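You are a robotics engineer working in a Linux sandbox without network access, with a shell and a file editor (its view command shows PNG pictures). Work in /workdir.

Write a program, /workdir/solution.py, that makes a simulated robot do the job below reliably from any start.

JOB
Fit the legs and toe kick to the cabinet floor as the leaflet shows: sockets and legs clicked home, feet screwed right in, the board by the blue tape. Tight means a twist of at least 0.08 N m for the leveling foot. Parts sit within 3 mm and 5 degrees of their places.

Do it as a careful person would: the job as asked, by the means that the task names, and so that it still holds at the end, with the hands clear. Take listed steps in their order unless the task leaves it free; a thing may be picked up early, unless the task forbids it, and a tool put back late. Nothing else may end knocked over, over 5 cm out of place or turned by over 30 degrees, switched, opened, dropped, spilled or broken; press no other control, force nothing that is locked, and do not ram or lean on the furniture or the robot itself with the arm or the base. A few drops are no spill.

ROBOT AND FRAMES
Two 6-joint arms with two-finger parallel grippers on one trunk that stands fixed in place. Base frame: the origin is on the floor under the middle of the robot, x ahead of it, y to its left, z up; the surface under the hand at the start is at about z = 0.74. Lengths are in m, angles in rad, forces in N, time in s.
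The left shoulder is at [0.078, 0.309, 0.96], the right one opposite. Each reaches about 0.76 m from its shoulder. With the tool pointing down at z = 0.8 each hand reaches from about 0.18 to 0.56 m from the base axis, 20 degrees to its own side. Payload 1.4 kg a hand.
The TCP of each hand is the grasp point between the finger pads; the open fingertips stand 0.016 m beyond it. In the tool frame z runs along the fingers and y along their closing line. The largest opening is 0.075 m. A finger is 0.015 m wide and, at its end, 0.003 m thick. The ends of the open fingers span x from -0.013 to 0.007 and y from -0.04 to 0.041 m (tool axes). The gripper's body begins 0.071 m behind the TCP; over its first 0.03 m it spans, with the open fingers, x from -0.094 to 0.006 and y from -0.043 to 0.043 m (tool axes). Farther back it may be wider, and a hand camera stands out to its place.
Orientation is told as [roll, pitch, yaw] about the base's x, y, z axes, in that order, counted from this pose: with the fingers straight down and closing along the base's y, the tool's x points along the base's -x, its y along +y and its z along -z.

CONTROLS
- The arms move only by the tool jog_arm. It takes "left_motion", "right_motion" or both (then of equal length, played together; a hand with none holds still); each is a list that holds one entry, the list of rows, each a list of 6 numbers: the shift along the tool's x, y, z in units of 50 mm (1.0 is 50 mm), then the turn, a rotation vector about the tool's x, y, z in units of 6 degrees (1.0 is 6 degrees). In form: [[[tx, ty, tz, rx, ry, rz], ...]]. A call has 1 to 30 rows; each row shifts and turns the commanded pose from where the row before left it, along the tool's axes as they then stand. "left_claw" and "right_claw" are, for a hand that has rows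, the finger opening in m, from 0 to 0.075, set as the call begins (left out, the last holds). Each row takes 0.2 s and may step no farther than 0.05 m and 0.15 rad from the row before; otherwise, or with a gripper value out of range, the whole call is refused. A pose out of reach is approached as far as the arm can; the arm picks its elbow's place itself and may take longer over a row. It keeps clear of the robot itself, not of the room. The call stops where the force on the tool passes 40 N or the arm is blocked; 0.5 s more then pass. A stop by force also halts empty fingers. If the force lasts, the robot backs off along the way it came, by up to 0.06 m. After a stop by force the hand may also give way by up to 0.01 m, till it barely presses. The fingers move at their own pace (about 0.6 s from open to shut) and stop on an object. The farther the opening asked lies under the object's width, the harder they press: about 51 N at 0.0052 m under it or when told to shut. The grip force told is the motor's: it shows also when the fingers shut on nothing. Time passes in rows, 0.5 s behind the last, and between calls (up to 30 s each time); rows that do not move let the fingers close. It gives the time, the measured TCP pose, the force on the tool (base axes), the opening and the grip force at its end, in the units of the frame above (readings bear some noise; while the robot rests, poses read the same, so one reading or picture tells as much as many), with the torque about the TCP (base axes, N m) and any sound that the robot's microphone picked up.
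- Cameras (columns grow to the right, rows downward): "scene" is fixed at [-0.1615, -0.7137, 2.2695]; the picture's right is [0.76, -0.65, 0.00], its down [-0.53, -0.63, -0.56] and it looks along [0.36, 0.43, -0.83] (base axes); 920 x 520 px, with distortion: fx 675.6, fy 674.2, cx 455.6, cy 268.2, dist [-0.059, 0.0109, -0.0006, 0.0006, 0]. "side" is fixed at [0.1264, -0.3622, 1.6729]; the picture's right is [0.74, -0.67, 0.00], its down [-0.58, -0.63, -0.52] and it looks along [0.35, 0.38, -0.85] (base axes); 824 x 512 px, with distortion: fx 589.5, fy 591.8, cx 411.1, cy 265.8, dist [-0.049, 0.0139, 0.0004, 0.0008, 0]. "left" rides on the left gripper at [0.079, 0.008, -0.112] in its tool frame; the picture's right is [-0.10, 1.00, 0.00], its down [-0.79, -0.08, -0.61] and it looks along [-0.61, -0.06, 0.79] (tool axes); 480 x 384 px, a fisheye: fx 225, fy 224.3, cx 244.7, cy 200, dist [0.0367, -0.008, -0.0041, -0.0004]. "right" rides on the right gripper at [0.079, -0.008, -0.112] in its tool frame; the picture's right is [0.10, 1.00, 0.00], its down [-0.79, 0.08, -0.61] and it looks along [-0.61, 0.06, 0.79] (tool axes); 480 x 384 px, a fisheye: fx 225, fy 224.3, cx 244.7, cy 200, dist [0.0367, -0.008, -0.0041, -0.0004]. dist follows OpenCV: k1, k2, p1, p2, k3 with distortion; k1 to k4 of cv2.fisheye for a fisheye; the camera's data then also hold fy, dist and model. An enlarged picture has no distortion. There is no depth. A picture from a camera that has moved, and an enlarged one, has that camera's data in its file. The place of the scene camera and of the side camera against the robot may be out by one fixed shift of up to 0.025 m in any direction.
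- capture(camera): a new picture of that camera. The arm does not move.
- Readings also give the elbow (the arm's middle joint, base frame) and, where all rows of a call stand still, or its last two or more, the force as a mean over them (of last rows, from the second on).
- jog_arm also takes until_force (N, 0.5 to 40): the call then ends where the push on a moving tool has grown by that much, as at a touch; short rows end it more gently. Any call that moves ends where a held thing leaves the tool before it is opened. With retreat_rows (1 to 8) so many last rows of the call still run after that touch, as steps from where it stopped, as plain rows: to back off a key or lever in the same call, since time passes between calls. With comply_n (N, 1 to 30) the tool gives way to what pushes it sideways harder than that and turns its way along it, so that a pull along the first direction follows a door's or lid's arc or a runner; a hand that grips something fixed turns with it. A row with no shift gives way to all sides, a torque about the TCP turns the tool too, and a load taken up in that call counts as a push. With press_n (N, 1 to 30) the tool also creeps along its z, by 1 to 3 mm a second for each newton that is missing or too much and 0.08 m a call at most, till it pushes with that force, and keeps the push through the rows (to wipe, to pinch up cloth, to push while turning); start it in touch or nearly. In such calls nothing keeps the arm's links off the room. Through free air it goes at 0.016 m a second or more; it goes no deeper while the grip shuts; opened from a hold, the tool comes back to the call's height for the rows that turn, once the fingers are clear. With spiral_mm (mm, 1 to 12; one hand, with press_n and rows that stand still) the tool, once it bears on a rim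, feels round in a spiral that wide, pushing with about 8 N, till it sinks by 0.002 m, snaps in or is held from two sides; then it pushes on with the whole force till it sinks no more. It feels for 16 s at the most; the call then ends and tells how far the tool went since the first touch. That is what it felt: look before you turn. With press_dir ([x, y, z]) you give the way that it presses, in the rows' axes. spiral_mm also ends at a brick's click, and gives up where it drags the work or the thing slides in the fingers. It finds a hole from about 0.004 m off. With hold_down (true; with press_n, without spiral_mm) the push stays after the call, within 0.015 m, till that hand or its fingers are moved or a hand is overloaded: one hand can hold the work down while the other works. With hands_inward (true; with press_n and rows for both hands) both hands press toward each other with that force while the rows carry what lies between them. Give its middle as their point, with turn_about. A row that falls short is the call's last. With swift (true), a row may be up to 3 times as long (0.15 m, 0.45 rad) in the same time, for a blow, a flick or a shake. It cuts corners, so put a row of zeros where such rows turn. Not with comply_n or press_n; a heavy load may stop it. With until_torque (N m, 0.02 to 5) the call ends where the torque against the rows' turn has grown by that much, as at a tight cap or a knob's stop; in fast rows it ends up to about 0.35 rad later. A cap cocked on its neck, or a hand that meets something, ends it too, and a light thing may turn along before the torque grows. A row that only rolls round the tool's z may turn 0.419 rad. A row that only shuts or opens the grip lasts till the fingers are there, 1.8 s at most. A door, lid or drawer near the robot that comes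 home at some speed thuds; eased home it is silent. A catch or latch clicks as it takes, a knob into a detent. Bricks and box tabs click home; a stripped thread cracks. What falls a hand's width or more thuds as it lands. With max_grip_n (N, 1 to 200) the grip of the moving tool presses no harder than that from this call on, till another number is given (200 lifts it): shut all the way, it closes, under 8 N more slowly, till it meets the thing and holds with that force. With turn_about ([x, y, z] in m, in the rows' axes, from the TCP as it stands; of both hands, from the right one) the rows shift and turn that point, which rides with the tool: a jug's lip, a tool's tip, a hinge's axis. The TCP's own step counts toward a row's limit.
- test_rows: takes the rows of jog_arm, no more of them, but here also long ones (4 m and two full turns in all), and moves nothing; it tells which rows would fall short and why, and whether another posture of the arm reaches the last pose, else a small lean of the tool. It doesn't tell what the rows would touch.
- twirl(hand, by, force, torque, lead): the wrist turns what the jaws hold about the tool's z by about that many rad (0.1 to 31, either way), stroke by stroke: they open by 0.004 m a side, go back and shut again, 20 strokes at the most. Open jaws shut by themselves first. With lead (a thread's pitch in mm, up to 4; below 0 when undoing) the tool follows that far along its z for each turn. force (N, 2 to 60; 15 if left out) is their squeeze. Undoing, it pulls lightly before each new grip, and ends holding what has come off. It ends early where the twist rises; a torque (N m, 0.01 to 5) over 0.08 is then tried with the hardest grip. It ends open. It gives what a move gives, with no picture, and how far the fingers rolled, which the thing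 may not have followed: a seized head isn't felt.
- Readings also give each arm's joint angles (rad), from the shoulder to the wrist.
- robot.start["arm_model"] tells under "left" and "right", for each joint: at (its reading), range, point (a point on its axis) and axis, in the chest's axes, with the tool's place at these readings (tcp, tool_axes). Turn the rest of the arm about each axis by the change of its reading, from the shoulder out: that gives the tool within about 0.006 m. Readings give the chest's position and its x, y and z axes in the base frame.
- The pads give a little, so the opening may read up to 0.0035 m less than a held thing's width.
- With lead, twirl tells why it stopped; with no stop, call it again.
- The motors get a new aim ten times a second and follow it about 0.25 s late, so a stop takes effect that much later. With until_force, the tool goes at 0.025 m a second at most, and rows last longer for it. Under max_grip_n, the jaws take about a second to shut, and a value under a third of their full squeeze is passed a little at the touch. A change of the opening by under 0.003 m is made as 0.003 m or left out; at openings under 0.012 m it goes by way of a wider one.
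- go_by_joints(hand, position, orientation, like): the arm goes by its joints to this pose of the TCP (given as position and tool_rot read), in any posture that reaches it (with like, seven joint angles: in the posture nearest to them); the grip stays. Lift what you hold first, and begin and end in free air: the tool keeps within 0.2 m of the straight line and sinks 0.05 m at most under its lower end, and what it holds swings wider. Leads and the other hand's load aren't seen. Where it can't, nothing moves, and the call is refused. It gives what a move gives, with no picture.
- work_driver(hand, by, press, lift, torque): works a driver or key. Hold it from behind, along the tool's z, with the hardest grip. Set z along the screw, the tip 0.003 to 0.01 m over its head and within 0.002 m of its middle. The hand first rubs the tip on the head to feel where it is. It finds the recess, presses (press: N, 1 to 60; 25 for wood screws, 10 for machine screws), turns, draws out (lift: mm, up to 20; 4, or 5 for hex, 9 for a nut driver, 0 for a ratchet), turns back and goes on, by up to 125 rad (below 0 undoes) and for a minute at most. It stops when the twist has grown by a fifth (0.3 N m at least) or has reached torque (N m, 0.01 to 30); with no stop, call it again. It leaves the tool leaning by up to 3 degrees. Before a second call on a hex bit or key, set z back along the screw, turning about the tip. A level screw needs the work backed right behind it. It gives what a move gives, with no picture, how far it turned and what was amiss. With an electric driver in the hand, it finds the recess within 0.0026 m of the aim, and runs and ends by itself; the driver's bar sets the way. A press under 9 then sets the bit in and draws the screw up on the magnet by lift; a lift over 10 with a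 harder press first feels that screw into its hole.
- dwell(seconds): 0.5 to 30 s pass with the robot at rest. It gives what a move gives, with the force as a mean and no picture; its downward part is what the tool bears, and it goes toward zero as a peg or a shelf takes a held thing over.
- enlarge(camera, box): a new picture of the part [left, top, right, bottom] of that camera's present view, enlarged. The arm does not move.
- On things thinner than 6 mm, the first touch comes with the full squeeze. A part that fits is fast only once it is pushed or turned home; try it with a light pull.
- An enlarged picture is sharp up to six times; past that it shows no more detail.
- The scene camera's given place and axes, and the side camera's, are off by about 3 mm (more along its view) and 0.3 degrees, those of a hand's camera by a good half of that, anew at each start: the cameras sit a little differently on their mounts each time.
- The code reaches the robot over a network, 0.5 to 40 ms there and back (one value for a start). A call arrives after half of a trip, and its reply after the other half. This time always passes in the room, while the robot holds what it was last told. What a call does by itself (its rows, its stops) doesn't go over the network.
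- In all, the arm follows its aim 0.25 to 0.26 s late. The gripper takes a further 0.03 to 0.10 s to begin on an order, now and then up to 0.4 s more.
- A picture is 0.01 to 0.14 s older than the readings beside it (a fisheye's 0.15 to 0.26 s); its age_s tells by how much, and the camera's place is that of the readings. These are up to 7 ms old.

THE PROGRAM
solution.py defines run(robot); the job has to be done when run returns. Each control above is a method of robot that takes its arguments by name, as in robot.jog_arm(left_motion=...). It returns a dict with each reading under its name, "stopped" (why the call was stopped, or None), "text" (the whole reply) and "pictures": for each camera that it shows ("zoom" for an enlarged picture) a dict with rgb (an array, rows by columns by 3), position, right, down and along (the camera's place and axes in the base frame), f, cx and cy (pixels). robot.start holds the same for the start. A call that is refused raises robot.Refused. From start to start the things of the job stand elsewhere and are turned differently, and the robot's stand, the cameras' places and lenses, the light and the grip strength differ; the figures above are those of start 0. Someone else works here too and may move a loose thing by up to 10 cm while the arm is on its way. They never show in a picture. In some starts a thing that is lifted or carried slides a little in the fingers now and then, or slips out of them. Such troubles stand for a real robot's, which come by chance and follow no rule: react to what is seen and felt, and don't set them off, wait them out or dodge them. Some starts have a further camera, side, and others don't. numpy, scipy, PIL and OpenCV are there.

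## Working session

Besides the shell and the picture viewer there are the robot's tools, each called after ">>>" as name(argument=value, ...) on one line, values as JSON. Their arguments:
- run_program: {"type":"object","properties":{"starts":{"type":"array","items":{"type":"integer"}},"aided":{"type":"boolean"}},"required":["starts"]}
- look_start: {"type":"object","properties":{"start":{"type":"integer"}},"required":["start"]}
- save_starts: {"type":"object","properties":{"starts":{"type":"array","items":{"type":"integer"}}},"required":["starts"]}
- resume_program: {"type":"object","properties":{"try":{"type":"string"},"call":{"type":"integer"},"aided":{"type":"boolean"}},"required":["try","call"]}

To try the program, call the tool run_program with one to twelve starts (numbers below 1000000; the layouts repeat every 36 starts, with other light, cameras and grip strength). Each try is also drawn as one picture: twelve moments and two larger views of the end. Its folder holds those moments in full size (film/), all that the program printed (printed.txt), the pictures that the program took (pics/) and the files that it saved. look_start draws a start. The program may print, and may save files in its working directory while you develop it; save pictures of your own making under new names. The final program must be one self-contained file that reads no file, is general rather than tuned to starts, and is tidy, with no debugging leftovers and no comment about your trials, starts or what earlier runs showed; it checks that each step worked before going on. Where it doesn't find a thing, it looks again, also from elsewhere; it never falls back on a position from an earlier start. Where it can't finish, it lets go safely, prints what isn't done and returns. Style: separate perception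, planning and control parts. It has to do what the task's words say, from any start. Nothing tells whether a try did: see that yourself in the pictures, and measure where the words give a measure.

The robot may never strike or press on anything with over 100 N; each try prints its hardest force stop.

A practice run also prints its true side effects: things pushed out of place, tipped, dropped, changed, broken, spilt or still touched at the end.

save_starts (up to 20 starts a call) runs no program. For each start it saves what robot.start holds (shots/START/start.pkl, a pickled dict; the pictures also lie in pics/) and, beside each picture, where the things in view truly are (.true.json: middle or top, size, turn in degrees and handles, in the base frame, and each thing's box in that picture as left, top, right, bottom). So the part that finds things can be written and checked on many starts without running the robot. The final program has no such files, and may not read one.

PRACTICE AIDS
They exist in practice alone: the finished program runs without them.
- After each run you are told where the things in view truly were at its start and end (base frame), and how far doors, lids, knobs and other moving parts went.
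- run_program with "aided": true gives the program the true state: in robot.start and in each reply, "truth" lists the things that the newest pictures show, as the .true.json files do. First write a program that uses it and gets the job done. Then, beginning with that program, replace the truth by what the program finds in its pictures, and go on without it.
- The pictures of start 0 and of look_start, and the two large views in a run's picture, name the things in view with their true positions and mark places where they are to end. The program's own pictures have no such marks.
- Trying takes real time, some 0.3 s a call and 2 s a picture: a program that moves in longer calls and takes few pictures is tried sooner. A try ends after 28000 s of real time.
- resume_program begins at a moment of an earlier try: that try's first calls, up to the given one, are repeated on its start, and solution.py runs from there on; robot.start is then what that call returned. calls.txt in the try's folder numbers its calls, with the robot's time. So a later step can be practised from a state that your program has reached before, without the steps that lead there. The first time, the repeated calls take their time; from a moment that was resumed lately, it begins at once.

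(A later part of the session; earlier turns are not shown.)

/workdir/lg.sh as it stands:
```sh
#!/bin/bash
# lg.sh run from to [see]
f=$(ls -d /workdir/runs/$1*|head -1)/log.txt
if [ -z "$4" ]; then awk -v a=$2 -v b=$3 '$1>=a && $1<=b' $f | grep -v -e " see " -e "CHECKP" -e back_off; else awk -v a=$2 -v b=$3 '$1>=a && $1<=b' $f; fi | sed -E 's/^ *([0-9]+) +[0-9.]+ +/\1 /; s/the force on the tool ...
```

>>> run_program(starts=[72,77,82,87,90,93,100,80,84,91,79,89], aided=true)

```text
start 72: the program ran to its end; ended at 794 s after 476 calls; force stops 0; side effects: none; picture: runs/052_start72/film.png
truly, at the start (base frame, m): cabinet floor middle [0.462, 0.115, 0.749], turned -92.0 degrees; toe kick clip middle [0.339, -0.234, 0.755], turned -5.0 degrees; toe kick clip middle [0.486, -0.354, 0.755], turned -69.0 degrees; toe kick board middle [0.667, 0.138, 0.784], turned -90.0 degrees; leg socket middle [0.335, 0.395, 0.762], turned -5.0 degrees; cabinet leg middle [0.333, 0.48, 0.756], turned -140.0 degrees; leveling foot middle [0.372, -0.148, 0.759], turned -90.0 degrees; leg socket middle [0.423, 0.428, 0.762], turned -38.0 degrees; cabinet leg middle [0.468, 0.498, 0.756], turned -87.0 degrees; leveling foot middle [0.449, -0.243, 0.759], turned -54.0 degrees; leg socket middle [0.543, 0.388, 0.763], turned -90.0 degrees; cabinet leg middle [0.533, 0.456, 0.78], turned -89.0 degrees; leveling foot middle [0.754, -0.201, 0.759], turned 2.0 degrees; leg socket middle [0.628, 0.388, 0.763], turned -90.0 degrees; cabinet leg middle [0.673, 0.517, 0.756], turned 126.0 degrees; leveling foot middle [0.597, -0.247, 0.759], turned -173.0 degrees
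truly, at the end (base frame, m): cabinet floor middle [0.484, 0.132, 0.749], turned -100.0 degrees; toe kick clip middle [0.543, -0.037, 0.778], turned -101.0 degrees; toe kick clip middle [0.601, 0.267, 0.778], turned -105.0 degrees; toe kick board middle [0.496, 0.27, 0.764], turned 117.0 degrees; leg socket middle [0.588, 0.27, 0.766], turned -105.0 degrees; cabinet leg middle [0.333, 0.48, 0.756], turned -140.0 degrees; leveling foot middle [0.372, -0.148, 0.759], turned -90.0 degrees; leg socket middle [0.533, -0.035, 0.767], turned -117.0 degrees; cabinet leg middle [0.474, 0.499, 0.756], turned 4.0 degrees; leveling foot middle [0.449, -0.243, 0.759], turned -54.0 degrees; leg socket middle [0.543, 0.388, 0.763], turned -90.0 degrees; cabinet leg middle [0.533, 0.456, 0.78], turned -89.0 degrees; leveling foot middle [0.754, -0.201, 0.759], turned 2.0 degrees; leg socket middle [0.628, 0.388, 0.763], turned -90.0 degrees; cabinet leg middle [0.673, 0.517, 0.756], turned 126.0 degrees; leveling foot middle [0.597, -0.247, 0.759], turned -173.0 degrees
Setback: the fingertips slid off the board's ends.
Setback: the left arm fell short of its goal.
Setback: the board is not to be seen.
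Setback: the board is not to be seen.
t 794 n 476 fitted 12

start 77: the program ran to its end; ended at 670 s after 427 calls; force stops 0; side effects: none; picture: runs/052_start77/film.png
truly, at the start (base frame, m): cabinet floor middle [0.465, 0.119, 0.749], turned -90.0 degrees; toe kick clip middle [0.606, -0.342, 0.755], turned -116.0 degrees; toe kick clip middle [0.698, -0.238, 0.755], turned 0.0 degrees; toe kick board middle [0.668, 0.12, 0.784], turned -90.0 degrees; leg socket middle [0.373, 0.388, 0.763], turned -90.0 degrees; cabinet leg middle [0.344, 0.498, 0.756], turned -155.0 degrees; leveling foot middle [0.368, -0.237, 0.759], turned -132.0 degrees; leg socket middle [0.458, 0.388, 0.763], turned -90.0 degrees; cabinet leg middle [0.426, 0.469, 0.756], turned 37.0 degrees; leveling foot middle [0.457, -0.148, 0.759], turned -90.0 degrees; leg socket middle [0.543, 0.388, 0.763], turned -90.0 degrees; cabinet leg middle [0.514, 0.489, 0.756], turned 7.0 degrees; leveling foot middle [0.495, -0.22, 0.759], turned -11.0 degrees; leg socket middle [0.628, 0.388, 0.763], turned -90.0 degrees; cabinet leg middle [0.617, 0.482, 0.756], turned 159.0 degrees; leveling foot middle [0.746, -0.122, 0.759], turned -82.0 degrees
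truly, at the end (base frame, m): cabinet floor middle [0.451, 0.12, 0.749], turned -90.0 degrees; toe kick clip middle [0.541, 0.275, 0.78], turned -89.0 degrees; toe kick clip middle [0.54, -0.036, 0.779], turned -89.0 degrees; toe kick board middle [0.571, 0.137, 0.809], turned -90.0 degrees; leg socket middle [0.373, 0.388, 0.763], turned -90.0 degrees; cabinet leg middle [0.344, 0.498, 0.756], turned -155.0 degrees; leveling foot middle [0.368, -0.237, 0.759], turned -132.0 degrees; leg socket middle [0.529, 0.274, 0.767], turned -147.0 degrees; cabinet leg middle [0.426, 0.469, 0.756], turned 37.0 degrees; leveling foot middle [0.457, -0.148, 0.759], turned -90.0 degrees; leg socket middle [0.528, -0.036, 0.767], turned -140.0 degrees; cabinet leg middle [0.514, 0.489, 0.756], turned 7.0 degrees; leveling foot middle [0.495, -0.22, 0.759], turned -11.0 degrees; leg socket middle [0.628, 0.388, 0.763], turned -90.0 degrees; cabinet leg middle [0.617, 0.482, 0.756], turned 159.0 degrees; leveling foot middle [0.746, -0.122, 0.759], turned -82.0 degrees
Setback: the board in the hand can't be made out.
Setback: the board in the hand can't be made out.
t 670 n 427 fitted 13

start 82: the program ran to its end; ended at 795 s after 465 calls; force stops 0; side effects: none; picture: runs/052_start82/film.png
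truly, at the start (base frame, m): cabinet floor middle [0.479, 0.01, 0.749], turned -94.0 degrees; toe kick clip middle [0.37, -0.42, 0.755], turned 125.0 degrees; toe kick clip middle [0.63, -0.323, 0.755], turned -83.0 degrees; toe kick board middle [0.668, 0.02, 0.784], turned -90.0 degrees; leg socket middle [0.373, 0.288, 0.763], turned -90.0 degrees; cabinet leg middle [0.385, 0.361, 0.756], turned -176.0 degrees; leveling foot middle [0.495, -0.326, 0.759], turned -34.0 degrees; leg socket middle [0.458, 0.288, 0.763], turned -90.0 degrees; cabinet leg middle [0.463, 0.35, 0.78], turned -84.0 degrees; leveling foot middle [0.457, -0.248, 0.759], turned -90.0 degrees; leg socket middle [0.543, 0.288, 0.763], turned -90.0 degrees; cabinet leg middle [0.549, 0.392, 0.756], turned -39.0 degrees; leveling foot middle [0.727, -0.411, 0.759], turned 170.0 degrees; leg socket middle [0.628, 0.288, 0.763], turned -90.0 degrees; cabinet leg middle [0.648, 0.373, 0.78], turned -96.0 degrees; leveling foot middle [0.471, -0.42, 0.759], turned 48.0 degrees
truly, at the end (base frame, m): cabinet floor middle [0.445, 0.01, 0.749], turned -94.0 degrees; toe kick clip middle [0.523, -0.149, 0.779], turned -86.0 degrees; toe kick clip middle [0.546, 0.158, 0.778], turned -97.0 degrees; toe kick board middle [0.434, 0.019, 0.802], turned -94.0 degrees; leg socket middle [0.534, 0.159, 0.767], turned 163.0 degrees; cabinet leg middle [0.385, 0.361, 0.756], turned -176.0 degrees; leveling foot middle [0.495, -0.326, 0.759], turned -34.0 degrees; leg socket middle [0.458, 0.288, 0.763], turned -90.0 degrees; cabinet leg middle [0.463, 0.35, 0.78], turned -84.0 degrees; leveling foot middle [0.457, -0.248, 0.759], turned -90.0 degrees; leg socket middle [0.512, -0.15, 0.767], turned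 -144.0 degrees; cabinet leg middle [0.549, 0.392, 0.756], turned -39.0 degrees; leveling foot middle [0.727, -0.411, 0.759], turned 170.0 degrees; leg socket middle [0.628, 0.288, 0.763], turned -90.0 degrees; cabinet leg middle [0.648, 0.373, 0.78], turned -96.0 degrees; leveling foot middle [0.471, -0.42, 0.759], turned 48.0 degrees
Setback: the board is not in its channels.
Setback: the cabinet floor is not where it was.
Setback: the cabinet floor is not where it was.
Setback: the board in the hand can't be made out.
t 794 n 465 fitted 12

start 87: the program ran to its end; ended at 597 s after 354 calls; force stops 0; side effects: none; picture: runs/052_start87/film.png
truly, at the start (base frame, m): cabinet floor middle [0.496, 0.189, 0.749], turned -91.0 degrees; toe kick clip middle [0.454, -0.182, 0.755], turned 163.0 degrees; toe kick clip middle [0.458, -0.296, 0.755], turned -93.0 degrees; toe kick board middle [0.668, 0.17, 0.784], turned -90.0 degrees; leg socket middle [0.373, 0.438, 0.763], turned -90.0 degrees; cabinet leg middle [0.369, 0.509, 0.756], turned 4.0 degrees; leveling foot middle [0.364, -0.132, 0.759], turned 102.0 degrees; leg socket middle [0.458, 0.438, 0.763], turned -90.0 degrees; cabinet leg middle [0.497, 0.501, 0.78], turned -112.0 degrees; leveling foot middle [0.457, -0.098, 0.759], turned -90.0 degrees; leg socket middle [0.543, 0.438, 0.763], turned -90.0 degrees; cabinet leg middle [0.648, 0.503, 0.756], turned 170.0 degrees; leveling foot middle [0.571, -0.172, 0.759], turned 90.0 degrees; leg socket middle [0.628, 0.438, 0.763], turned -90.0 degrees; cabinet leg middle [0.566, 0.515, 0.756], turned -76.0 degrees; leveling foot middle [0.646, -0.242, 0.759], turned -113.0 degrees
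truly, at the end (base frame, m): cabinet floor middle [0.468, 0.189, 0.749], turned -91.0 degrees; toe kick clip middle [0.562, 0.342, 0.779], turned -91.0 degrees; toe kick clip middle [0.554, 0.032, 0.779], turned -92.0 degrees; toe kick board middle [0.669, 0.201, 0.784], turned -90.0 degrees; leg socket middle [0.55, 0.342, 0.767], turned -7.0 degrees; cabinet leg middle [0.369, 0.509, 0.756], turned 4.0 degrees; leveling foot middle [0.364, -0.132, 0.759], turned 102.0 degrees; leg socket middle [0.542, 0.033, 0.767], turned -134.0 degrees; cabinet leg middle [0.497, 0.501, 0.78], turned -112.0 degrees; leveling foot middle [0.457, -0.098, 0.759], turned -90.0 degrees; leg socket middle [0.543, 0.438, 0.763], turned -90.0 degrees; cabinet leg middle [0.648, 0.503, 0.756], turned 170.0 degrees; leveling foot middle [0.571, -0.172, 0.759], turned 90.0 degrees; leg socket middle [0.628, 0.438, 0.763], turned -90.0 degrees; cabinet leg middle [0.566, 0.515, 0.756], turned -76.0 degrees; leveling foot middle [0.646, -0.242, 0.759], turned -113.0 degrees
Setback: the fingertips slid off the board's ends.
Setback: the fingertips slid off the board's ends.
Setback: the left hand can't reach its end of the board.
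Setback: the left hand can't reach its end of the board.
t 597 n 354 fitted 12

start 90: the program ran to its end; ended at 797 s after 440 calls; force stops 0; side effects: none; picture: runs/052_start90/film.png
truly, at the start (base frame, m): cabinet floor middle [0.493, 0.105, 0.749], turned -89.0 degrees; toe kick clip middle [0.389, -0.309, 0.755], turned -34.0 degrees; toe kick clip middle [0.556, -0.208, 0.755], turned 146.0 degrees; toe kick board middle [0.668, 0.12, 0.784], turned -90.0 degrees; leg socket middle [0.334, 0.383, 0.762], turned 125.0 degrees; cabinet leg middle [0.383, 0.526, 0.756], turned 134.0 degrees; leveling foot middle [0.661, -0.159, 0.759], turned 123.0 degrees; leg socket middle [0.431, 0.434, 0.761], turned -134.0 degrees; cabinet leg middle [0.474, 0.497, 0.756], turned 109.0 degrees; leveling foot middle [0.332, -0.164, 0.759], turned 175.0 degrees; leg socket middle [0.548, 0.436, 0.762], turned -177.0 degrees; cabinet leg middle [0.546, 0.498, 0.756], turned 3.0 degrees; leveling foot middle [0.486, -0.305, 0.759], turned 71.0 degrees; leg socket middle [0.628, 0.388, 0.763], turned -90.0 degrees; cabinet leg middle [0.653, 0.479, 0.756], turned 120.0 degrees; leveling foot middle [0.671, -0.303, 0.759], turned 22.0 degrees
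truly, at the end (base frame, m): cabinet floor middle [0.467, 0.105, 0.749], turned -89.0 degrees; toe kick clip middle [0.554, 0.261, 0.779], turned -90.0 degrees; toe kick clip middle [0.559, -0.049, 0.778], turned -90.0 degrees; toe kick board middle [0.658, 0.079, 0.768], turned -86.0 degrees; leg socket middle [0.542, 0.261, 0.767], turned 171.0 degrees; cabinet leg middle [0.383, 0.526, 0.756], turned 134.0 degrees; leveling foot middle [0.661, -0.159, 0.759], turned 123.0 degrees; leg socket middle [0.547, -0.049, 0.767], turned 112.0 degrees; cabinet leg middle [0.474, 0.497, 0.756], turned 109.0 degrees; leveling foot middle [0.332, -0.164, 0.759], turned 175.0 degrees; leg socket middle [0.548, 0.436, 0.762], turned -177.0 degrees; cabinet leg middle [0.546, 0.498, 0.756], turned 3.0 degrees; leveling foot middle [0.486, -0.305, 0.759], turned 71.0 degrees; leg socket middle [0.628, 0.388, 0.763], turned -90.0 degrees; cabinet leg middle [0.653, 0.479, 0.756], turned 120.0 degrees; leveling foot middle [0.671, -0.303, 0.759], turned 22.0 degrees
Setback: the fingertips slid off the board's ends.
Setback: the fingertips slid off the board's ends.
Setback: the board slipped out of the hand.
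Setback: the board slipped out of the hand.
Setback: the board slipped out of the hand.
t 797 n 440 fitted 12

start 93: the program ran to its end; ended at 999 s after 547 calls; force stops 0; side effects: none; picture: runs/052_start93/film.png
truly, at the start (base frame, m): cabinet floor middle [0.474, 0.074, 0.749], turned -94.0 degrees; toe kick clip middle [0.539, -0.381, 0.755], turned 81.0 degrees; toe kick clip middle [0.761, -0.188, 0.755], turned 15.0 degrees; toe kick board middle [0.668, 0.07, 0.784], turned -90.0 degrees; leg socket middle [0.372, 0.391, 0.762], turned 47.0 degrees; cabinet leg middle [0.391, 0.466, 0.756], turned -110.0 degrees; leveling foot middle [0.372, -0.198, 0.759], turned -90.0 degrees; leg socket middle [0.458, 0.338, 0.763], turned -90.0 degrees; cabinet leg middle [0.453, 0.401, 0.78], turned -93.0 degrees; leveling foot middle [0.457, -0.198, 0.759], turned -90.0 degrees; leg socket middle [0.538, 0.379, 0.761], turned 66.0 degrees; cabinet leg middle [0.486, 0.468, 0.756], turned 16.0 degrees; leveling foot middle [0.385, -0.279, 0.759], turned -120.0 degrees; leg socket middle [0.628, 0.338, 0.763], turned -90.0 degrees; cabinet leg middle [0.625, 0.441, 0.756], turned -10.0 degrees; leveling foot middle [0.574, -0.233, 0.759], turned -171.0 degrees
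truly, at the end (base frame, m): cabinet floor middle [0.446, 0.077, 0.749], turned -95.0 degrees; toe kick clip middle [0.55, 0.223, 0.778], turned -96.0 degrees; toe kick clip middle [0.52, -0.086, 0.778], turned -95.0 degrees; toe kick board middle [0.475, 0.07, 0.782], turned -95.0 degrees; leg socket middle [0.538, 0.224, 0.767], turned 7.0 degrees; cabinet leg middle [0.391, 0.466, 0.756], turned -110.0 degrees; leveling foot middle [0.372, -0.198, 0.759], turned -90.0 degrees; leg socket middle [0.458, 0.338, 0.763], turned -90.0 degrees; cabinet leg middle [0.453, 0.401, 0.78], turned -93.0 degrees; leveling foot middle [0.457, -0.198, 0.759], turned -90.0 degrees; leg socket middle [0.508, -0.085, 0.767], turned -23.0 degrees; cabinet leg middle [0.486, 0.468, 0.756], turned 16.0 degrees; leveling foot middle [0.385, -0.279, 0.759], turned -120.0 degrees; leg socket middle [0.628, 0.338, 0.763], turned -90.0 degrees; cabinet leg middle [0.625, 0.441, 0.756], turned -10.0 degrees; leveling foot middle [0.559, -0.236, 0.759], turned -171.0 degrees
Setback: the cabinet floor is not where it was.
Setback: the right arm fell short of its goal.
Setback: the cabinet floor is not where it was.
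Setback: the board is not in its channels.
t 999 n 547 fitted 12

start 100: the program ran to its end; ended at 803 s after 456 calls; force stops 1, the hardest at 42 N; side effects: none; picture: runs/052_start100/film.png
truly, at the start (base frame, m): cabinet floor middle [0.483, 0.116, 0.749], turned -89.0 degrees; toe kick clip middle [0.775, -0.149, 0.755], turned -93.0 degrees; toe kick clip middle [0.739, -0.233, 0.755], turned -72.0 degrees; toe kick board middle [0.668, 0.12, 0.784], turned -90.0 degrees; leg socket middle [0.366, 0.426, 0.762], turned 25.0 degrees; cabinet leg middle [0.435, 0.524, 0.756], turned -6.0 degrees; leveling foot middle [0.363, -0.341, 0.759], turned 161.0 degrees; leg socket middle [0.458, 0.388, 0.763], turned -90.0 degrees; cabinet leg middle [0.521, 0.493, 0.78], turned -105.0 degrees; leveling foot middle [0.372, -0.147, 0.759], turned -26.0 degrees; leg socket middle [0.543, 0.388, 0.763], turned -90.0 degrees; cabinet leg middle [0.654, 0.468, 0.756], turned -106.0 degrees; leveling foot middle [0.522, -0.196, 0.759], turned 57.0 degrees; leg socket middle [0.628, 0.388, 0.763], turned -90.0 degrees; cabinet leg middle [0.726, 0.464, 0.756], turned -34.0 degrees; leveling foot middle [0.479, -0.282, 0.759], turned 62.0 degrees
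truly, at the end (base frame, m): cabinet floor middle [0.468, 0.127, 0.749], turned -98.0 degrees; toe kick clip middle [0.536, -0.038, 0.778], turned -98.0 degrees; toe kick clip middle [0.578, 0.269, 0.778], turned -97.0 degrees; toe kick board middle [0.471, 0.267, 0.764], turned 121.0 degrees; leg socket middle [0.525, -0.037, 0.767], turned -50.0 degrees; cabinet leg middle [0.435, 0.524, 0.756], turned -6.0 degrees; leveling foot middle [0.363, -0.341, 0.759], turned 161.0 degrees; leg socket middle [0.566, 0.27, 0.767], turned 180.0 degrees; cabinet leg middle [0.521, 0.493, 0.78], turned -105.0 degrees; leveling foot middle [0.372, -0.147, 0.759], turned -26.0 degrees; leg socket middle [0.543, 0.388, 0.763], turned -90.0 degrees; cabinet leg middle [0.654, 0.468, 0.756], turned -106.0 degrees; leveling foot middle [0.522, -0.196, 0.759], turned 57.0 degrees; leg socket middle [0.628, 0.388, 0.763], turned -90.0 degrees; cabinet leg middle [0.726, 0.464, 0.756], turned -34.0 degrees; leveling foot middle [0.479, -0.282, 0.759], turned 62.0 degrees
Setback: the left arm did not get through (stopped in row 17 (left hand): the force on the tool passed its limit at 42 N (the readings are from after the stop); the commanded pose is now the measured one).
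Setback: the board is not to be seen.
Setback: the board is not to be seen.
Setback: the board is not to be seen.
t 803 n 456 fitted 12

start 80: the program ran to its end; ended at 761 s after 409 calls; force stops 1, the hardest at 46 N; side effects: none; picture: runs/052_start80/film.png
truly, at the start (base frame, m): cabinet floor middle [0.425, 0.168, 0.749], turned -97.0 degrees; toe kick clip middle [0.392, -0.262, 0.755], turned -126.0 degrees; toe kick clip middle [0.559, -0.307, 0.755], turned 81.0 degrees; toe kick board middle [0.618, 0.17, 0.784], turned -90.0 degrees; leg socket middle [0.323, 0.438, 0.763], turned -90.0 degrees; cabinet leg middle [0.305, 0.574, 0.756], turned 128.0 degrees; leveling foot middle [0.293, -0.222, 0.759], turned -36.0 degrees; leg socket middle [0.408, 0.438, 0.763], turned -90.0 degrees; cabinet leg middle [0.426, 0.518, 0.756], turned -166.0 degrees; leveling foot middle [0.407, -0.098, 0.759], turned -90.0 degrees; leg socket middle [0.493, 0.438, 0.763], turned -90.0 degrees; cabinet leg middle [0.558, 0.57, 0.756], turned -161.0 degrees; leveling foot middle [0.322, -0.099, 0.759], turned 82.0 degrees; leg socket middle [0.578, 0.438, 0.763], turned -90.0 degrees; cabinet leg middle [0.625, 0.5, 0.78], turned -103.0 degrees; leveling foot middle [0.614, -0.119, 0.759], turned 150.0 degrees
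truly, at the end (base frame, m): cabinet floor middle [0.426, 0.168, 0.749], turned -97.0 degrees; toe kick clip middle [0.534, 0.31, 0.778], turned -98.0 degrees; toe kick clip middle [0.496, 0.003, 0.778], turned -97.0 degrees; toe kick board middle [0.44, 0.326, 0.778], turned -124.0 degrees; leg socket middle [0.323, 0.438, 0.763], turned -90.0 degrees; cabinet leg middle [0.305, 0.574, 0.756], turned 128.0 degrees; leveling foot middle [0.293, -0.222, 0.759], turned -36.0 degrees; leg socket middle [0.522, 0.312, 0.766], turned -172.0 degrees; cabinet leg middle [0.426, 0.518, 0.756], turned -166.0 degrees; leveling foot middle [0.407, -0.098, 0.759], turned -90.0 degrees; leg socket middle [0.486, 0.005, 0.767], turned -142.0 degrees; cabinet leg middle [0.558, 0.57, 0.756], turned -161.0 degrees; leveling foot middle [0.322, -0.099, 0.759], turned 82.0 degrees; leg socket middle [0.578, 0.438, 0.763], turned -90.0 degrees; cabinet leg middle [0.625, 0.5, 0.78], turned -103.0 degrees; leveling foot middle [0.614, -0.119, 0.759], turned 150.0 degrees
Setback: the right arm did not get through (stopped in row 10 (right hand): the held thing left the tool; the commanded pose is now the measured one).
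Setback: the fingertips slid off the board's ends.
Setback: the left arm did not get through (stopped in row 30 (left hand): the force on the tool passed its limit at 46 N (the readings are from after the stop); the commanded pose is now the measured one).
Setback: the board is not to be seen.
Setback: the board is not to be seen.
t 761 n 409 fitted 12

start 84: the program ran to its end; ended at 601 s after 347 calls; force stops 1, the hardest at 40 N; side effects: none; picture: runs/052_start84/film.png
truly, at the start (base frame, m): cabinet floor middle [0.435, 0.168, 0.749], turned -90.0 degrees; toe kick clip middle [0.355, -0.206, 0.755], turned 59.0 degrees; toe kick clip middle [0.53, -0.302, 0.755], turned 66.0 degrees; toe kick board middle [0.618, 0.17, 0.784], turned -90.0 degrees; leg socket middle [0.323, 0.438, 0.763], turned -90.0 degrees; cabinet leg middle [0.33, 0.524, 0.756], turned -71.0 degrees; leveling foot middle [0.322, -0.098, 0.759], turned -90.0 degrees; leg socket middle [0.408, 0.438, 0.763], turned -90.0 degrees; cabinet leg middle [0.414, 0.522, 0.756], turned 101.0 degrees; leveling foot middle [0.615, -0.089, 0.759], turned -168.0 degrees; leg socket middle [0.493, 0.438, 0.763], turned -90.0 degrees; cabinet leg middle [0.586, 0.533, 0.756], turned -100.0 degrees; leveling foot middle [0.485, -0.144, 0.759], turned 99.0 degrees; leg socket middle [0.578, 0.438, 0.763], turned -90.0 degrees; cabinet leg middle [0.498, 0.529, 0.756], turned 28.0 degrees; leveling foot middle [0.589, -0.199, 0.759], turned 125.0 degrees
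truly, at the end (base frame, m): cabinet floor middle [0.435, 0.168, 0.749], turned -90.0 degrees; toe kick clip middle [0.524, 0.323, 0.778], turned -90.0 degrees; toe kick clip middle [0.525, 0.013, 0.778], turned -90.0 degrees; toe kick board middle [0.467, 0.17, 0.782], turned -90.0 degrees; leg socket middle [0.512, 0.323, 0.767], turned -104.0 degrees; cabinet leg middle [0.33, 0.524, 0.756], turned -71.0 degrees; leveling foot middle [0.322, -0.098, 0.759], turned -90.0 degrees; leg socket middle [0.408, 0.438, 0.763], turned -90.0 degrees; cabinet leg middle [0.414, 0.522, 0.756], turned 101.0 degrees; leveling foot middle [0.615, -0.089, 0.759], turned -168.0 degrees; leg socket middle [0.513, 0.013, 0.767], turned -136.0 degrees; cabinet leg middle [0.586, 0.533, 0.756], turned -100.0 degrees; leveling foot middle [0.485, -0.144, 0.759], turned 99.0 degrees; leg socket middle [0.578, 0.438, 0.763], turned -90.0 degrees; cabinet leg middle [0.498, 0.529, 0.756], turned 28.0 degrees; leveling foot middle [0.589, -0.199, 0.759], turned 125.0 degrees
Setback: the left arm did not get through (stopped in row 4 (left hand): the force on the tool passed its limit at 40 N (the readings are from after the stop); the commanded pose is now the measured one).
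Setback: the board in the hand can't be made out.
Setback: the board in the hand can't be made out.
Setback: the board in the hand can't be made out.
t 601 n 347 fitted 12

start 91: the program ran to its end; ended at 627 s after 412 calls; force stops 0; side effects: none; picture: runs/052_start91/film.png
truly, at the start (base frame, m): cabinet floor middle [0.431, 0.075, 0.749], turned -89.0 degrees; toe kick clip middle [0.348, -0.351, 0.755], turned -26.0 degrees; toe kick clip middle [0.591, -0.338, 0.755], turned -88.0 degrees; toe kick board middle [0.646, 0.095, 0.784], turned -90.0 degrees; leg socket middle [0.323, 0.338, 0.763], turned -90.0 degrees; cabinet leg middle [0.328, 0.425, 0.756], turned 115.0 degrees; leveling foot middle [0.322, -0.198, 0.759], turned -90.0 degrees; leg socket middle [0.408, 0.338, 0.763], turned -90.0 degrees; cabinet leg middle [0.413, 0.43, 0.756], turned -121.0 degrees; leveling foot middle [0.614, -0.217, 0.759], turned 128.0 degrees; leg socket middle [0.493, 0.338, 0.763], turned -90.0 degrees; cabinet leg middle [0.513, 0.477, 0.756], turned -105.0 degrees; leveling foot middle [0.492, -0.198, 0.759], turned -90.0 degrees; leg socket middle [0.578, 0.338, 0.763], turned -90.0 degrees; cabinet leg middle [0.622, 0.409, 0.756], turned 136.0 degrees; leveling foot middle [0.44, -0.286, 0.759], turned 23.0 degrees
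truly, at the end (base frame, m): cabinet floor middle [0.431, 0.075, 0.749], turned -89.0 degrees; toe kick clip middle [0.519, 0.232, 0.778], turned -90.0 degrees; toe kick clip middle [0.524, -0.079, 0.778], turned -89.0 degrees; toe kick board middle [0.548, 0.076, 0.811], turned -89.0 degrees; leg socket middle [0.323, 0.338, 0.763], turned -90.0 degrees; cabinet leg middle [0.328, 0.425, 0.756], turned 115.0 degrees; leveling foot middle [0.322, -0.198, 0.759], turned -90.0 degrees; leg socket middle [0.507, 0.231, 0.767], turned -96.0 degrees; cabinet leg middle [0.413, 0.43, 0.756], turned -121.0 degrees; leveling foot middle [0.614, -0.217, 0.759], turned 128.0 degrees; leg socket middle [0.512, -0.079, 0.767], turned -143.0 degrees; cabinet leg middle [0.513, 0.477, 0.756], turned -105.0 degrees; leveling foot middle [0.492, -0.198, 0.759], turned -90.0 degrees; leg socket middle [0.578, 0.338, 0.763], turned -90.0 degrees; cabinet leg middle [0.622, 0.409, 0.756], turned 136.0 degrees; leveling foot middle [0.44, -0.286, 0.759], turned 23.0 degrees
Setback: the board does not stand straight in its clips.
Setback: something is in the fingers' way to the board.
t 627 n 412 fitted 13

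start 79: the program ran to its end; ended at 1557 s after 622 calls; force stops 0; side effects: none; picture: runs/052_start79/film.png
truly, at the start (base frame, m): cabinet floor middle [0.379, 0.379, 0.749], turned -44.0 degrees; toe kick clip middle [0.576, 0.111, 0.755], turned 66.0 degrees; toe kick clip middle [0.765, 0.227, 0.755], turned 27.0 degrees; toe kick board middle [0.506, 0.563, 0.784], turned -39.0 degrees; leg socket middle [0.095, 0.502, 0.763], turned -45.0 degrees; cabinet leg middle [-0.008, 0.547, 0.756], turned 7.0 degrees; leveling foot middle [0.51, 0.047, 0.759], turned -8.0 degrees; leg socket middle [0.155, 0.563, 0.763], turned -45.0 degrees; cabinet leg middle [0.065, 0.614, 0.756], turned -97.0 degrees; leveling foot middle [0.689, 0.084, 0.759], turned -14.0 degrees; leg socket middle [0.215, 0.623, 0.763], turned -45.0 degrees; cabinet leg middle [0.127, 0.66, 0.756], turned 29.0 degrees; leveling foot middle [0.594, 0.244, 0.759], turned -45.0 degrees; leg socket middle [0.275, 0.683, 0.763], turned -45.0 degrees; cabinet leg middle [0.222, 0.736, 0.756], turned 73.0 degrees; leveling foot middle [0.625, 0.01, 0.759], turned 39.0 degrees
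truly, at the end (base frame, m): cabinet floor middle [0.379, 0.379, 0.749], turned -44.0 degrees; toe kick clip middle [0.332, 0.552, 0.778], turned -45.0 degrees; toe kick clip middle [0.709, 0.231, 0.762], turned 81.0 degrees; toe kick board middle [0.506, 0.563, 0.784], turned -39.0 degrees; leg socket middle [0.095, 0.502, 0.763], turned -45.0 degrees; cabinet leg middle [-0.008, 0.547, 0.756], turned 7.0 degrees; leveling foot middle [0.51, 0.047, 0.759], turned -8.0 degrees; leg socket middle [0.323, 0.544, 0.767], turned -73.0 degrees; cabinet leg middle [0.065, 0.614, 0.756], turned -97.0 degrees; leveling foot middle [0.689, 0.084, 0.759], turned -14.0 degrees; leg socket middle [0.545, 0.326, 0.768], turned 2.0 degrees; cabinet leg middle [0.127, 0.66, 0.756], turned 29.0 degrees; leveling foot middle [0.593, 0.244, 0.759], turned -45.0 degrees; leg socket middle [0.275, 0.683, 0.763], turned -45.0 degrees; cabinet leg middle [0.222, 0.736, 0.756], turned 73.0 degrees; leveling foot middle [0.625, 0.01, 0.759], turned 39.0 degrees
Setback: no clip could be brought to its place.
Setback: no clip could be brought to its place.
Setback: no clip could be brought to its place.
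Setback: no clip could be brought to its place.
t 1557 n 622 fitted 3

start 89: the program ran to its end; ended at 472 s after 321 calls; force stops 0; side effects: none; picture: runs/052_start89/film.png
truly, at the start (base frame, m): cabinet floor middle [0.223, 0.473, 0.749], turned -43.0 degrees; toe kick clip middle [0.444, 0.18, 0.755], turned 179.0 degrees; toe kick clip middle [0.526, 0.253, 0.755], turned 176.0 degrees; toe kick board middle [0.352, 0.593, 0.784], turned -45.0 degrees; leg socket middle [-0.09, 0.557, 0.762], turned 44.0 degrees; cabinet leg middle [-0.107, 0.65, 0.756], turned -121.0 degrees; leveling foot middle [0.333, 0.194, 0.759], turned -45.0 degrees; leg socket middle [0.014, 0.633, 0.763], turned -45.0 degrees; cabinet leg middle [-0.023, 0.707, 0.756], turned -23.0 degrees; leveling foot middle [0.64, 0.212, 0.759], turned -119.0 degrees; leg socket middle [0.074, 0.693, 0.763], turned -45.0 degrees; cabinet leg middle [0.011, 0.772, 0.756], turned -94.0 degrees; leveling foot middle [0.415, 0.084, 0.759], turned -137.0 degrees; leg socket middle [0.134, 0.753, 0.763], turned -45.0 degrees; cabinet leg middle [0.101, 0.845, 0.756], turned -79.0 degrees; leveling foot middle [0.647, 0.456, 0.759], turned -67.0 degrees
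truly, at the end (base frame, m): cabinet floor middle [0.223, 0.473, 0.749], turned -43.0 degrees; toe kick clip middle [0.171, 0.645, 0.779], turned -43.0 degrees; toe kick clip middle [0.399, 0.435, 0.78], turned -43.0 degrees; toe kick board middle [0.306, 0.562, 0.809], turned -43.0 degrees; leg socket middle [0.391, 0.426, 0.767], turned -96.0 degrees; cabinet leg middle [-0.107, 0.65, 0.756], turned -121.0 degrees; leveling foot middle [0.333, 0.194, 0.759], turned -45.0 degrees; leg socket middle [0.014, 0.633, 0.763], turned -45.0 degrees; cabinet leg middle [-0.023, 0.707, 0.756], turned -23.0 degrees; leveling foot middle [0.64, 0.212, 0.759], turned -119.0 degrees; leg socket middle [0.163, 0.636, 0.767], turned -57.0 degrees; cabinet leg middle [0.011, 0.772, 0.756], turned -94.0 degrees; leveling foot middle [0.415, 0.084, 0.759], turned -137.0 degrees; leg socket middle [0.134, 0.753, 0.763], turned -45.0 degrees; cabinet leg middle [0.101, 0.845, 0.756], turned -79.0 degrees; leveling foot middle [0.647, 0.456, 0.759], turned -67.0 degrees
Setback: the board in the hand can't be made out.
t 472 n 321 fitted 13
```

```bash
cd /workdir; for s in 72 87 90; do echo == $s; n=$(grep -n "CHECKPOINT board" runs/052_start$s/log.txt | head -1 | awk '{print $2}'); ./lg.sh 052_start$s $n 9999 | head -60; done
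```

```text
== 72
281 height_of_fitted > h 0.1 T:c(-1 12 20 t0 y-1) s(-1 0 9 t0 y-17)
281 find_board
285 find_board > [-29.0 218.4 -18.1][0.2 0.0 1.6] T:board[-30.6 218.1 26.0] t0 y2
285 take_board left board@[669.1 138.8 783.9]/0 c9.7 lean20 al20 final
291 close_in > [0.3 0.2 -1.1][-0.0 -0.0 0.1]
292 grip > w 18.1
294 draw_board board@[668.2 142.3 785.8]/0 16.0000
309 go > [0.0 0.0 0.0 6.0] closure 17.8
310 go > [0.0 0.0 0.0 6.0] closure 21.4
311 go > [0.0 0.0 32.0 6.0] closure 21.5
312 go > [-65.1 0.2 31.7 6.0] closure 107.8
313 go > [-65.1 0.2 31.7 6.0] closure 14.6
314 go > [-65.1 0.2 31.7 -12.0] closure -23.9
316 PRINT Setback: the fingertips slid off the board's ends.
320 check_panel
323 check_panel > [448.6 115.0 758.3]-91.4
323 find_board
327 post_watcher > [397.6 5.5 326.8]
329 find_board > [-22.1 220.0 -18.4][0.5 -0.0 1.6] T:board[-23.7 219.3 26.0] t0 y2
329 take_board left board@[670.0 132.8 783.7]/1 c9.1 lean20 al20 final
336 close_in > [1.6 0.6 1.2][-0.3 -0.2 0.2]
337 grip > w 18.5
339 draw_board board@[668.9 134.8 785.2]/1 17.5000
354 go > [0.0 0.0 0.0 6.0] closure 16.6
355 go > [0.0 0.0 0.0 6.0] closure 20.7
356 go > [0.0 0.0 32.0 6.0] closure 21.0
357 go > [-64.4 0.2 31.3 6.0] closure 20.9
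358 go > [-64.4 0.2 -2.7 6.0] closure 21.0
359 go > [-64.4 0.2 -2.7 6.0] closure 11.2
360 go > [-64.4 0.2 -2.7 -12.0] closure -24.8
362 find_board
367 post_watcher > [397.8 2.6 325.4]
369 find_board > [-18.3 158.8 -17.9][0.4 0.1 2.3] T:board[-19.5 158.4 26.0] t0 y3
369 take_board left board@[608.9 129.9 784.4]/0 c6.1 lean20 al20 final
374 close_in > [1.5 -0.1 0.4][0.0 0.1 0.4]
375 grip > w 11.8
376 grip > w 11.8
377 insert_board left
380 post_watcher > [105.4 -285.4 398.1]
383 gauge_held_board > [-6.4 5.9 47.7][8.9 1.9 0.1] F[4. -0. -3.] T:board[-6.0 114.9 100.0] t8 y1
388 post_watcher > [396.1 2.7 328.1]
391 gauge_held_board > [-3.1 7.6 52.5][9.5 2.0 0.4] F[-5. 0. -3.] T:board[-3.1 117.0 104.0] t9 y1
395 gauge_held_board > [-0.5 -2.9 33.7][2.0 0.1 -0.1] F[-1. -0. -3.] T:board[-1.9 112.0 85.0] t1 y0
399 gauge_held_board > [-0.9 -0.5 33.3][1.9 0.3 -0.0] F[1. -0. -2.] T:board[-1.0 114.0 85.0] t1 y0
400 go > 14.3/0N d 15.6 off[0.7 0.3 0.0][0.0 0.1 0.1] F[2. -0. -2.] T[0.06 0.01 0. ]
401 !force 
401 go > 34.3/0N d 32.3 off[1.1 0.8 0.0][0.0 0.1 0.1] F[1. -1. 1.] T[0.18 0.03 0. ]
402 go > 32.3/5N d 32.2 off[1.6 1.6 0.0][-0.5 -0.1 0.1] F[3. -1. 7.] T[ 0.45 0.06 -0.02]
403 go > 32.2/8N d 32.2 off[1.8 1.9 0.0][-0.3 -0.3 0.1] F[3. -1. 9.] T[ 0.52 0.06 -0.08]
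404 go > 32.2/8N d 32.2 off[1.8 2.0 0.0][-0.3 -0.3 0.1] F[3. -1. 9.] T[ 0.46 0.05 -0.09]
410 gauge_held_board > [-3.5 1.8 1.4][1.7 -0.2 0.1] F[-4. -0. -3.] T:board[-4.1 116.9 54.0] t1 y0
420 gauge_left_board > [-3.0 6.1 -0.6][-8.3 0.0 -0.1] T:board[-4.3 121.9 51.0] t9 y0
420 regrip_board left
422 grip > w 11.8
423 grip > w 11.8
427 gauge_held_board > [-4.1 0.7 -0.6][-0.2 0.2 0.1] F[-3. 0. -2.] T:board[-4.1 116.9 53.0] t1 y0
437 gauge_left_board > [-0.3 5.5 -0.7][-7.0 0.0 -0.1] T:board[-1.3 122.0 51.0] t8 y0
442 gauge_left_board > [-0.3 5.5 -0.7][-7.0 0.0 -0.1] T:board[-1.3 122.0 51.0] t8 y0
442 square_clips 3.0000
444 PRINT Setback: the left arm fell short of its goal.
== 87
231 height_of_fitted > h 0.2 T:c(0 11 21 t1 y-1) s(-0 -1 9 t1 y-43)
231 find_board
235 find_board > [14.4 200.7 -18.2][0.2 0.0 1.3] T:board[15.5 200.3 26.0] t0 y1
235 take_board left board@[670.5 170.1 783.8]/0 c13.7 lean20 al20 final
239 close_in > [1.1 0.5 0.8][0.1 0.2 0.0]
240 grip > w 18.1
242 draw_board board@[670.5 170.8 785.6]/0 16.0000
257 go > [0.0 0.0 0.0 6.0] closure 14.4
258 go > [0.0 0.0 0.0 6.0] closure 18.8
259 go > [0.0 0.0 32.0 6.0] closure 111.9
260 go > [0.0 0.0 32.0 6.0] closure 13.6
261 go > [0.0 0.0 32.0 -12.0] closure -25.2
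263 PRINT Setback: the fingertips slid off the board's ends.
267 check_panel
270 check_panel > [469.3 188.2 758.3]-91.6
270 find_board
274 post_watcher > [395.7 3.6 324.8]
276 find_board > [20.7 201.4 -18.4][0.6 -0.2 1.5] T:board[22.5 200.4 26.0] t0 y1
276 take_board left board@[671.2 164.9 784.2]/1 c13.8 lean20 al20 final
281 close_in > [1.5 -0.3 0.2][-0.2 -0.0 0.1]
282 grip > w 17.8
284 draw_board board@[670.7 165.0 786.3]/1 17.5000
299 go > [0.0 0.0 0.0 6.0] closure 12.9
300 go > [0.0 0.0 0.0 6.0] closure 18.0
301 go > [0.0 0.0 32.0 6.0] closure 116.1
302 go > [0.0 0.0 32.0 6.0] closure 13.3
303 go > [0.0 0.0 32.0 -12.0] closure -26.1
305 PRINT Setback: the fingertips slid off the board's ends.
309 check_panel
312 check_panel > [469.4 188.8 758.5]-91.5
312 find_board
316 post_watcher > [394.7 2.9 328.9]
318 find_board > [-17.0 200.2 -18.3][0.4 -0.2 1.2] T:board[-15.5 199.8 26.0] t0 y1
318 take_board left board@[670.6 201.7 784.1]/1 c13.7 lean20 al20 final
323 close_in > [0.3 1.2 1.1][0.3 -0.1 0.0]
324 grip > w 17.8
326 draw_board board@[670.3 202.7 785.6]/1 19.0000
326 PRINT Setback: the left hand can't reach its end of the board.
330 check_panel
332 check_panel > [468.9 189.1 758.6]-91.7
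332 find_board
336 post_watcher > [397.6 0.5 325.9]
338 find_board > [-16.7 200.7 -18.4][0.5 -0.2 1.2] T:board[-15.5 200.8 26.0] t0 y1
338 take_board left board@[671.0 201.4 783.7]/1 c13.6 lean20 al20 final
345 close_in > [-0.1 0.4 0.2][-0.5 0.1 0.2]
346 grip > w 18.6
348 draw_board board@[670.8 202.5 785.4]/1 20.5000
348 PRINT Setback: the left hand can't reach its end of the board.
== 90
248 height_of_fitted > h 1.2 T:c(1 11 20 t0 y-1) s(0 -1 9 t0 y-159)
248 find_board
252 find_board > [-11.9 201.5 -18.1][0.2 0.0 -0.9] T:board[-11.5 201.2 26.0] t0 y-1
252 take_board left board@[667.9 118.5 783.9]/0 c8.1 lean20 al20 final
260 close_in > [-0.5 0.4 -2.1][-0.2 0.1 -0.1]
261 grip > w 18.9
263 draw_board board@[668.0 122.4 785.2]/1 16.0000
278 go > [0.0 0.0 0.0 6.0] closure 13.8
279 go > [0.0 0.0 0.0 6.0] closure 17.5
280 go > [0.0 0.0 32.0 6.0] closure 109.3
281 go > [0.0 0.0 32.0 6.0] closure 14.4
282 go > [0.0 0.0 32.0 -12.0] closure -25.0
284 PRINT Setback: the fingertips slid off the board's ends.
288 check_panel
291 check_panel > [465.1 102.5 758.2]-89.2
291 find_board
295 post_watcher > [397.1 4.6 323.3]
297 find_board > [10.6 201.4 -18.4][0.5 -0.2 -1.1] T:board[11.5 200.8 26.0] t0 y-1
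297 take_board left board@[668.1 96.7 783.6]/1 c8.0 lean20 al20 final
302 close_in > [0.4 -0.2 -0.9][-0.3 0.2 0.4]
303 grip > w 18.2
305 draw_board board@[668.4 99.4 785.0]/1 17.5000
320 go > [0.0 0.0 0.0 6.0] closure 13.6
321 go > [0.0 0.0 0.0 6.0] closure 17.7
322 go > [0.0 0.0 32.0 6.0] closure 114.3
323 go > [0.0 0.0 32.0 6.0] closure 14.2
324 go > [0.0 0.0 32.0 -12.0] closure -26.2
326 PRINT Setback: the fingertips slid off the board's ends.
330 check_panel
333 check_panel > [465.6 103.5 758.1]-89.0
333 find_board
337 post_watcher > [396.3 3.7 324.7]
339 find_board > [31.7 201.0 -18.3][0.5 -0.2 -1.0] T:board[32.5 200.5 26.0] t0 y-1
339 take_board left board@[668.1 76.2 783.7]/1 c8.0 lean20 al20 final
346 close_in > [-0.3 0.7 -0.8][-0.4 -0.1 0.0]
347 grip > w 17.8
349 draw_board board@[668.1 78.3 785.1]/1 19.0000
364 go > [0.0 0.0 0.0 6.0] closure 11.9
365 go > [0.0 0.0 0.0 6.0] closure 16.6
366 go > [0.0 0.0 32.0 6.0] closure 17.0
367 go > [-51.8 -0.2 31.5 6.0] closure 17.0
368 go > [-51.8 -0.2 -2.5 6.0] closure 16.8
369 go > [-51.8 -0.2 -2.5 6.0] closure 9.4
370 go > [-51.8 -0.2 -2.5 -12.0] closure -23.1
372 find_board
379 post_watcher > [395.6 1.9 325.1]
381 find_board > [65.1 160.7 -19.4][1.8 -0.3 -0.2] T:board[29.3 190.5 10.0] t90 y3
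381 take_board left board@[626.5 39.8 783.6]/2 c5.9 lean21 al20 final
394 close_in > [-0.1 0.7 -1.9][-0.0 0.3 -0.1]
395 grip > w 0.0
396 grip > w 0.0
397 PRINT Setback: the board slipped out of the hand.
401 check_panel
403 check_panel > [464.8 101.8 758.3]-89.3
403 find_board
409 post_watcher > [394.1 3.8 326.0]
411 find_board > [63.3 174.9 -33.4][-2.6 -0.3 -0.0] T:board[29.3 190.5 10.0] t90 y3
411 take_board left board@[644.4 43.2 769.6]/3 c7.6 lean21 al20 final
422 close_in > [0.3 0.3 1.2][-0.3 -0.2 0.0]
423 grip > w 0.0
```

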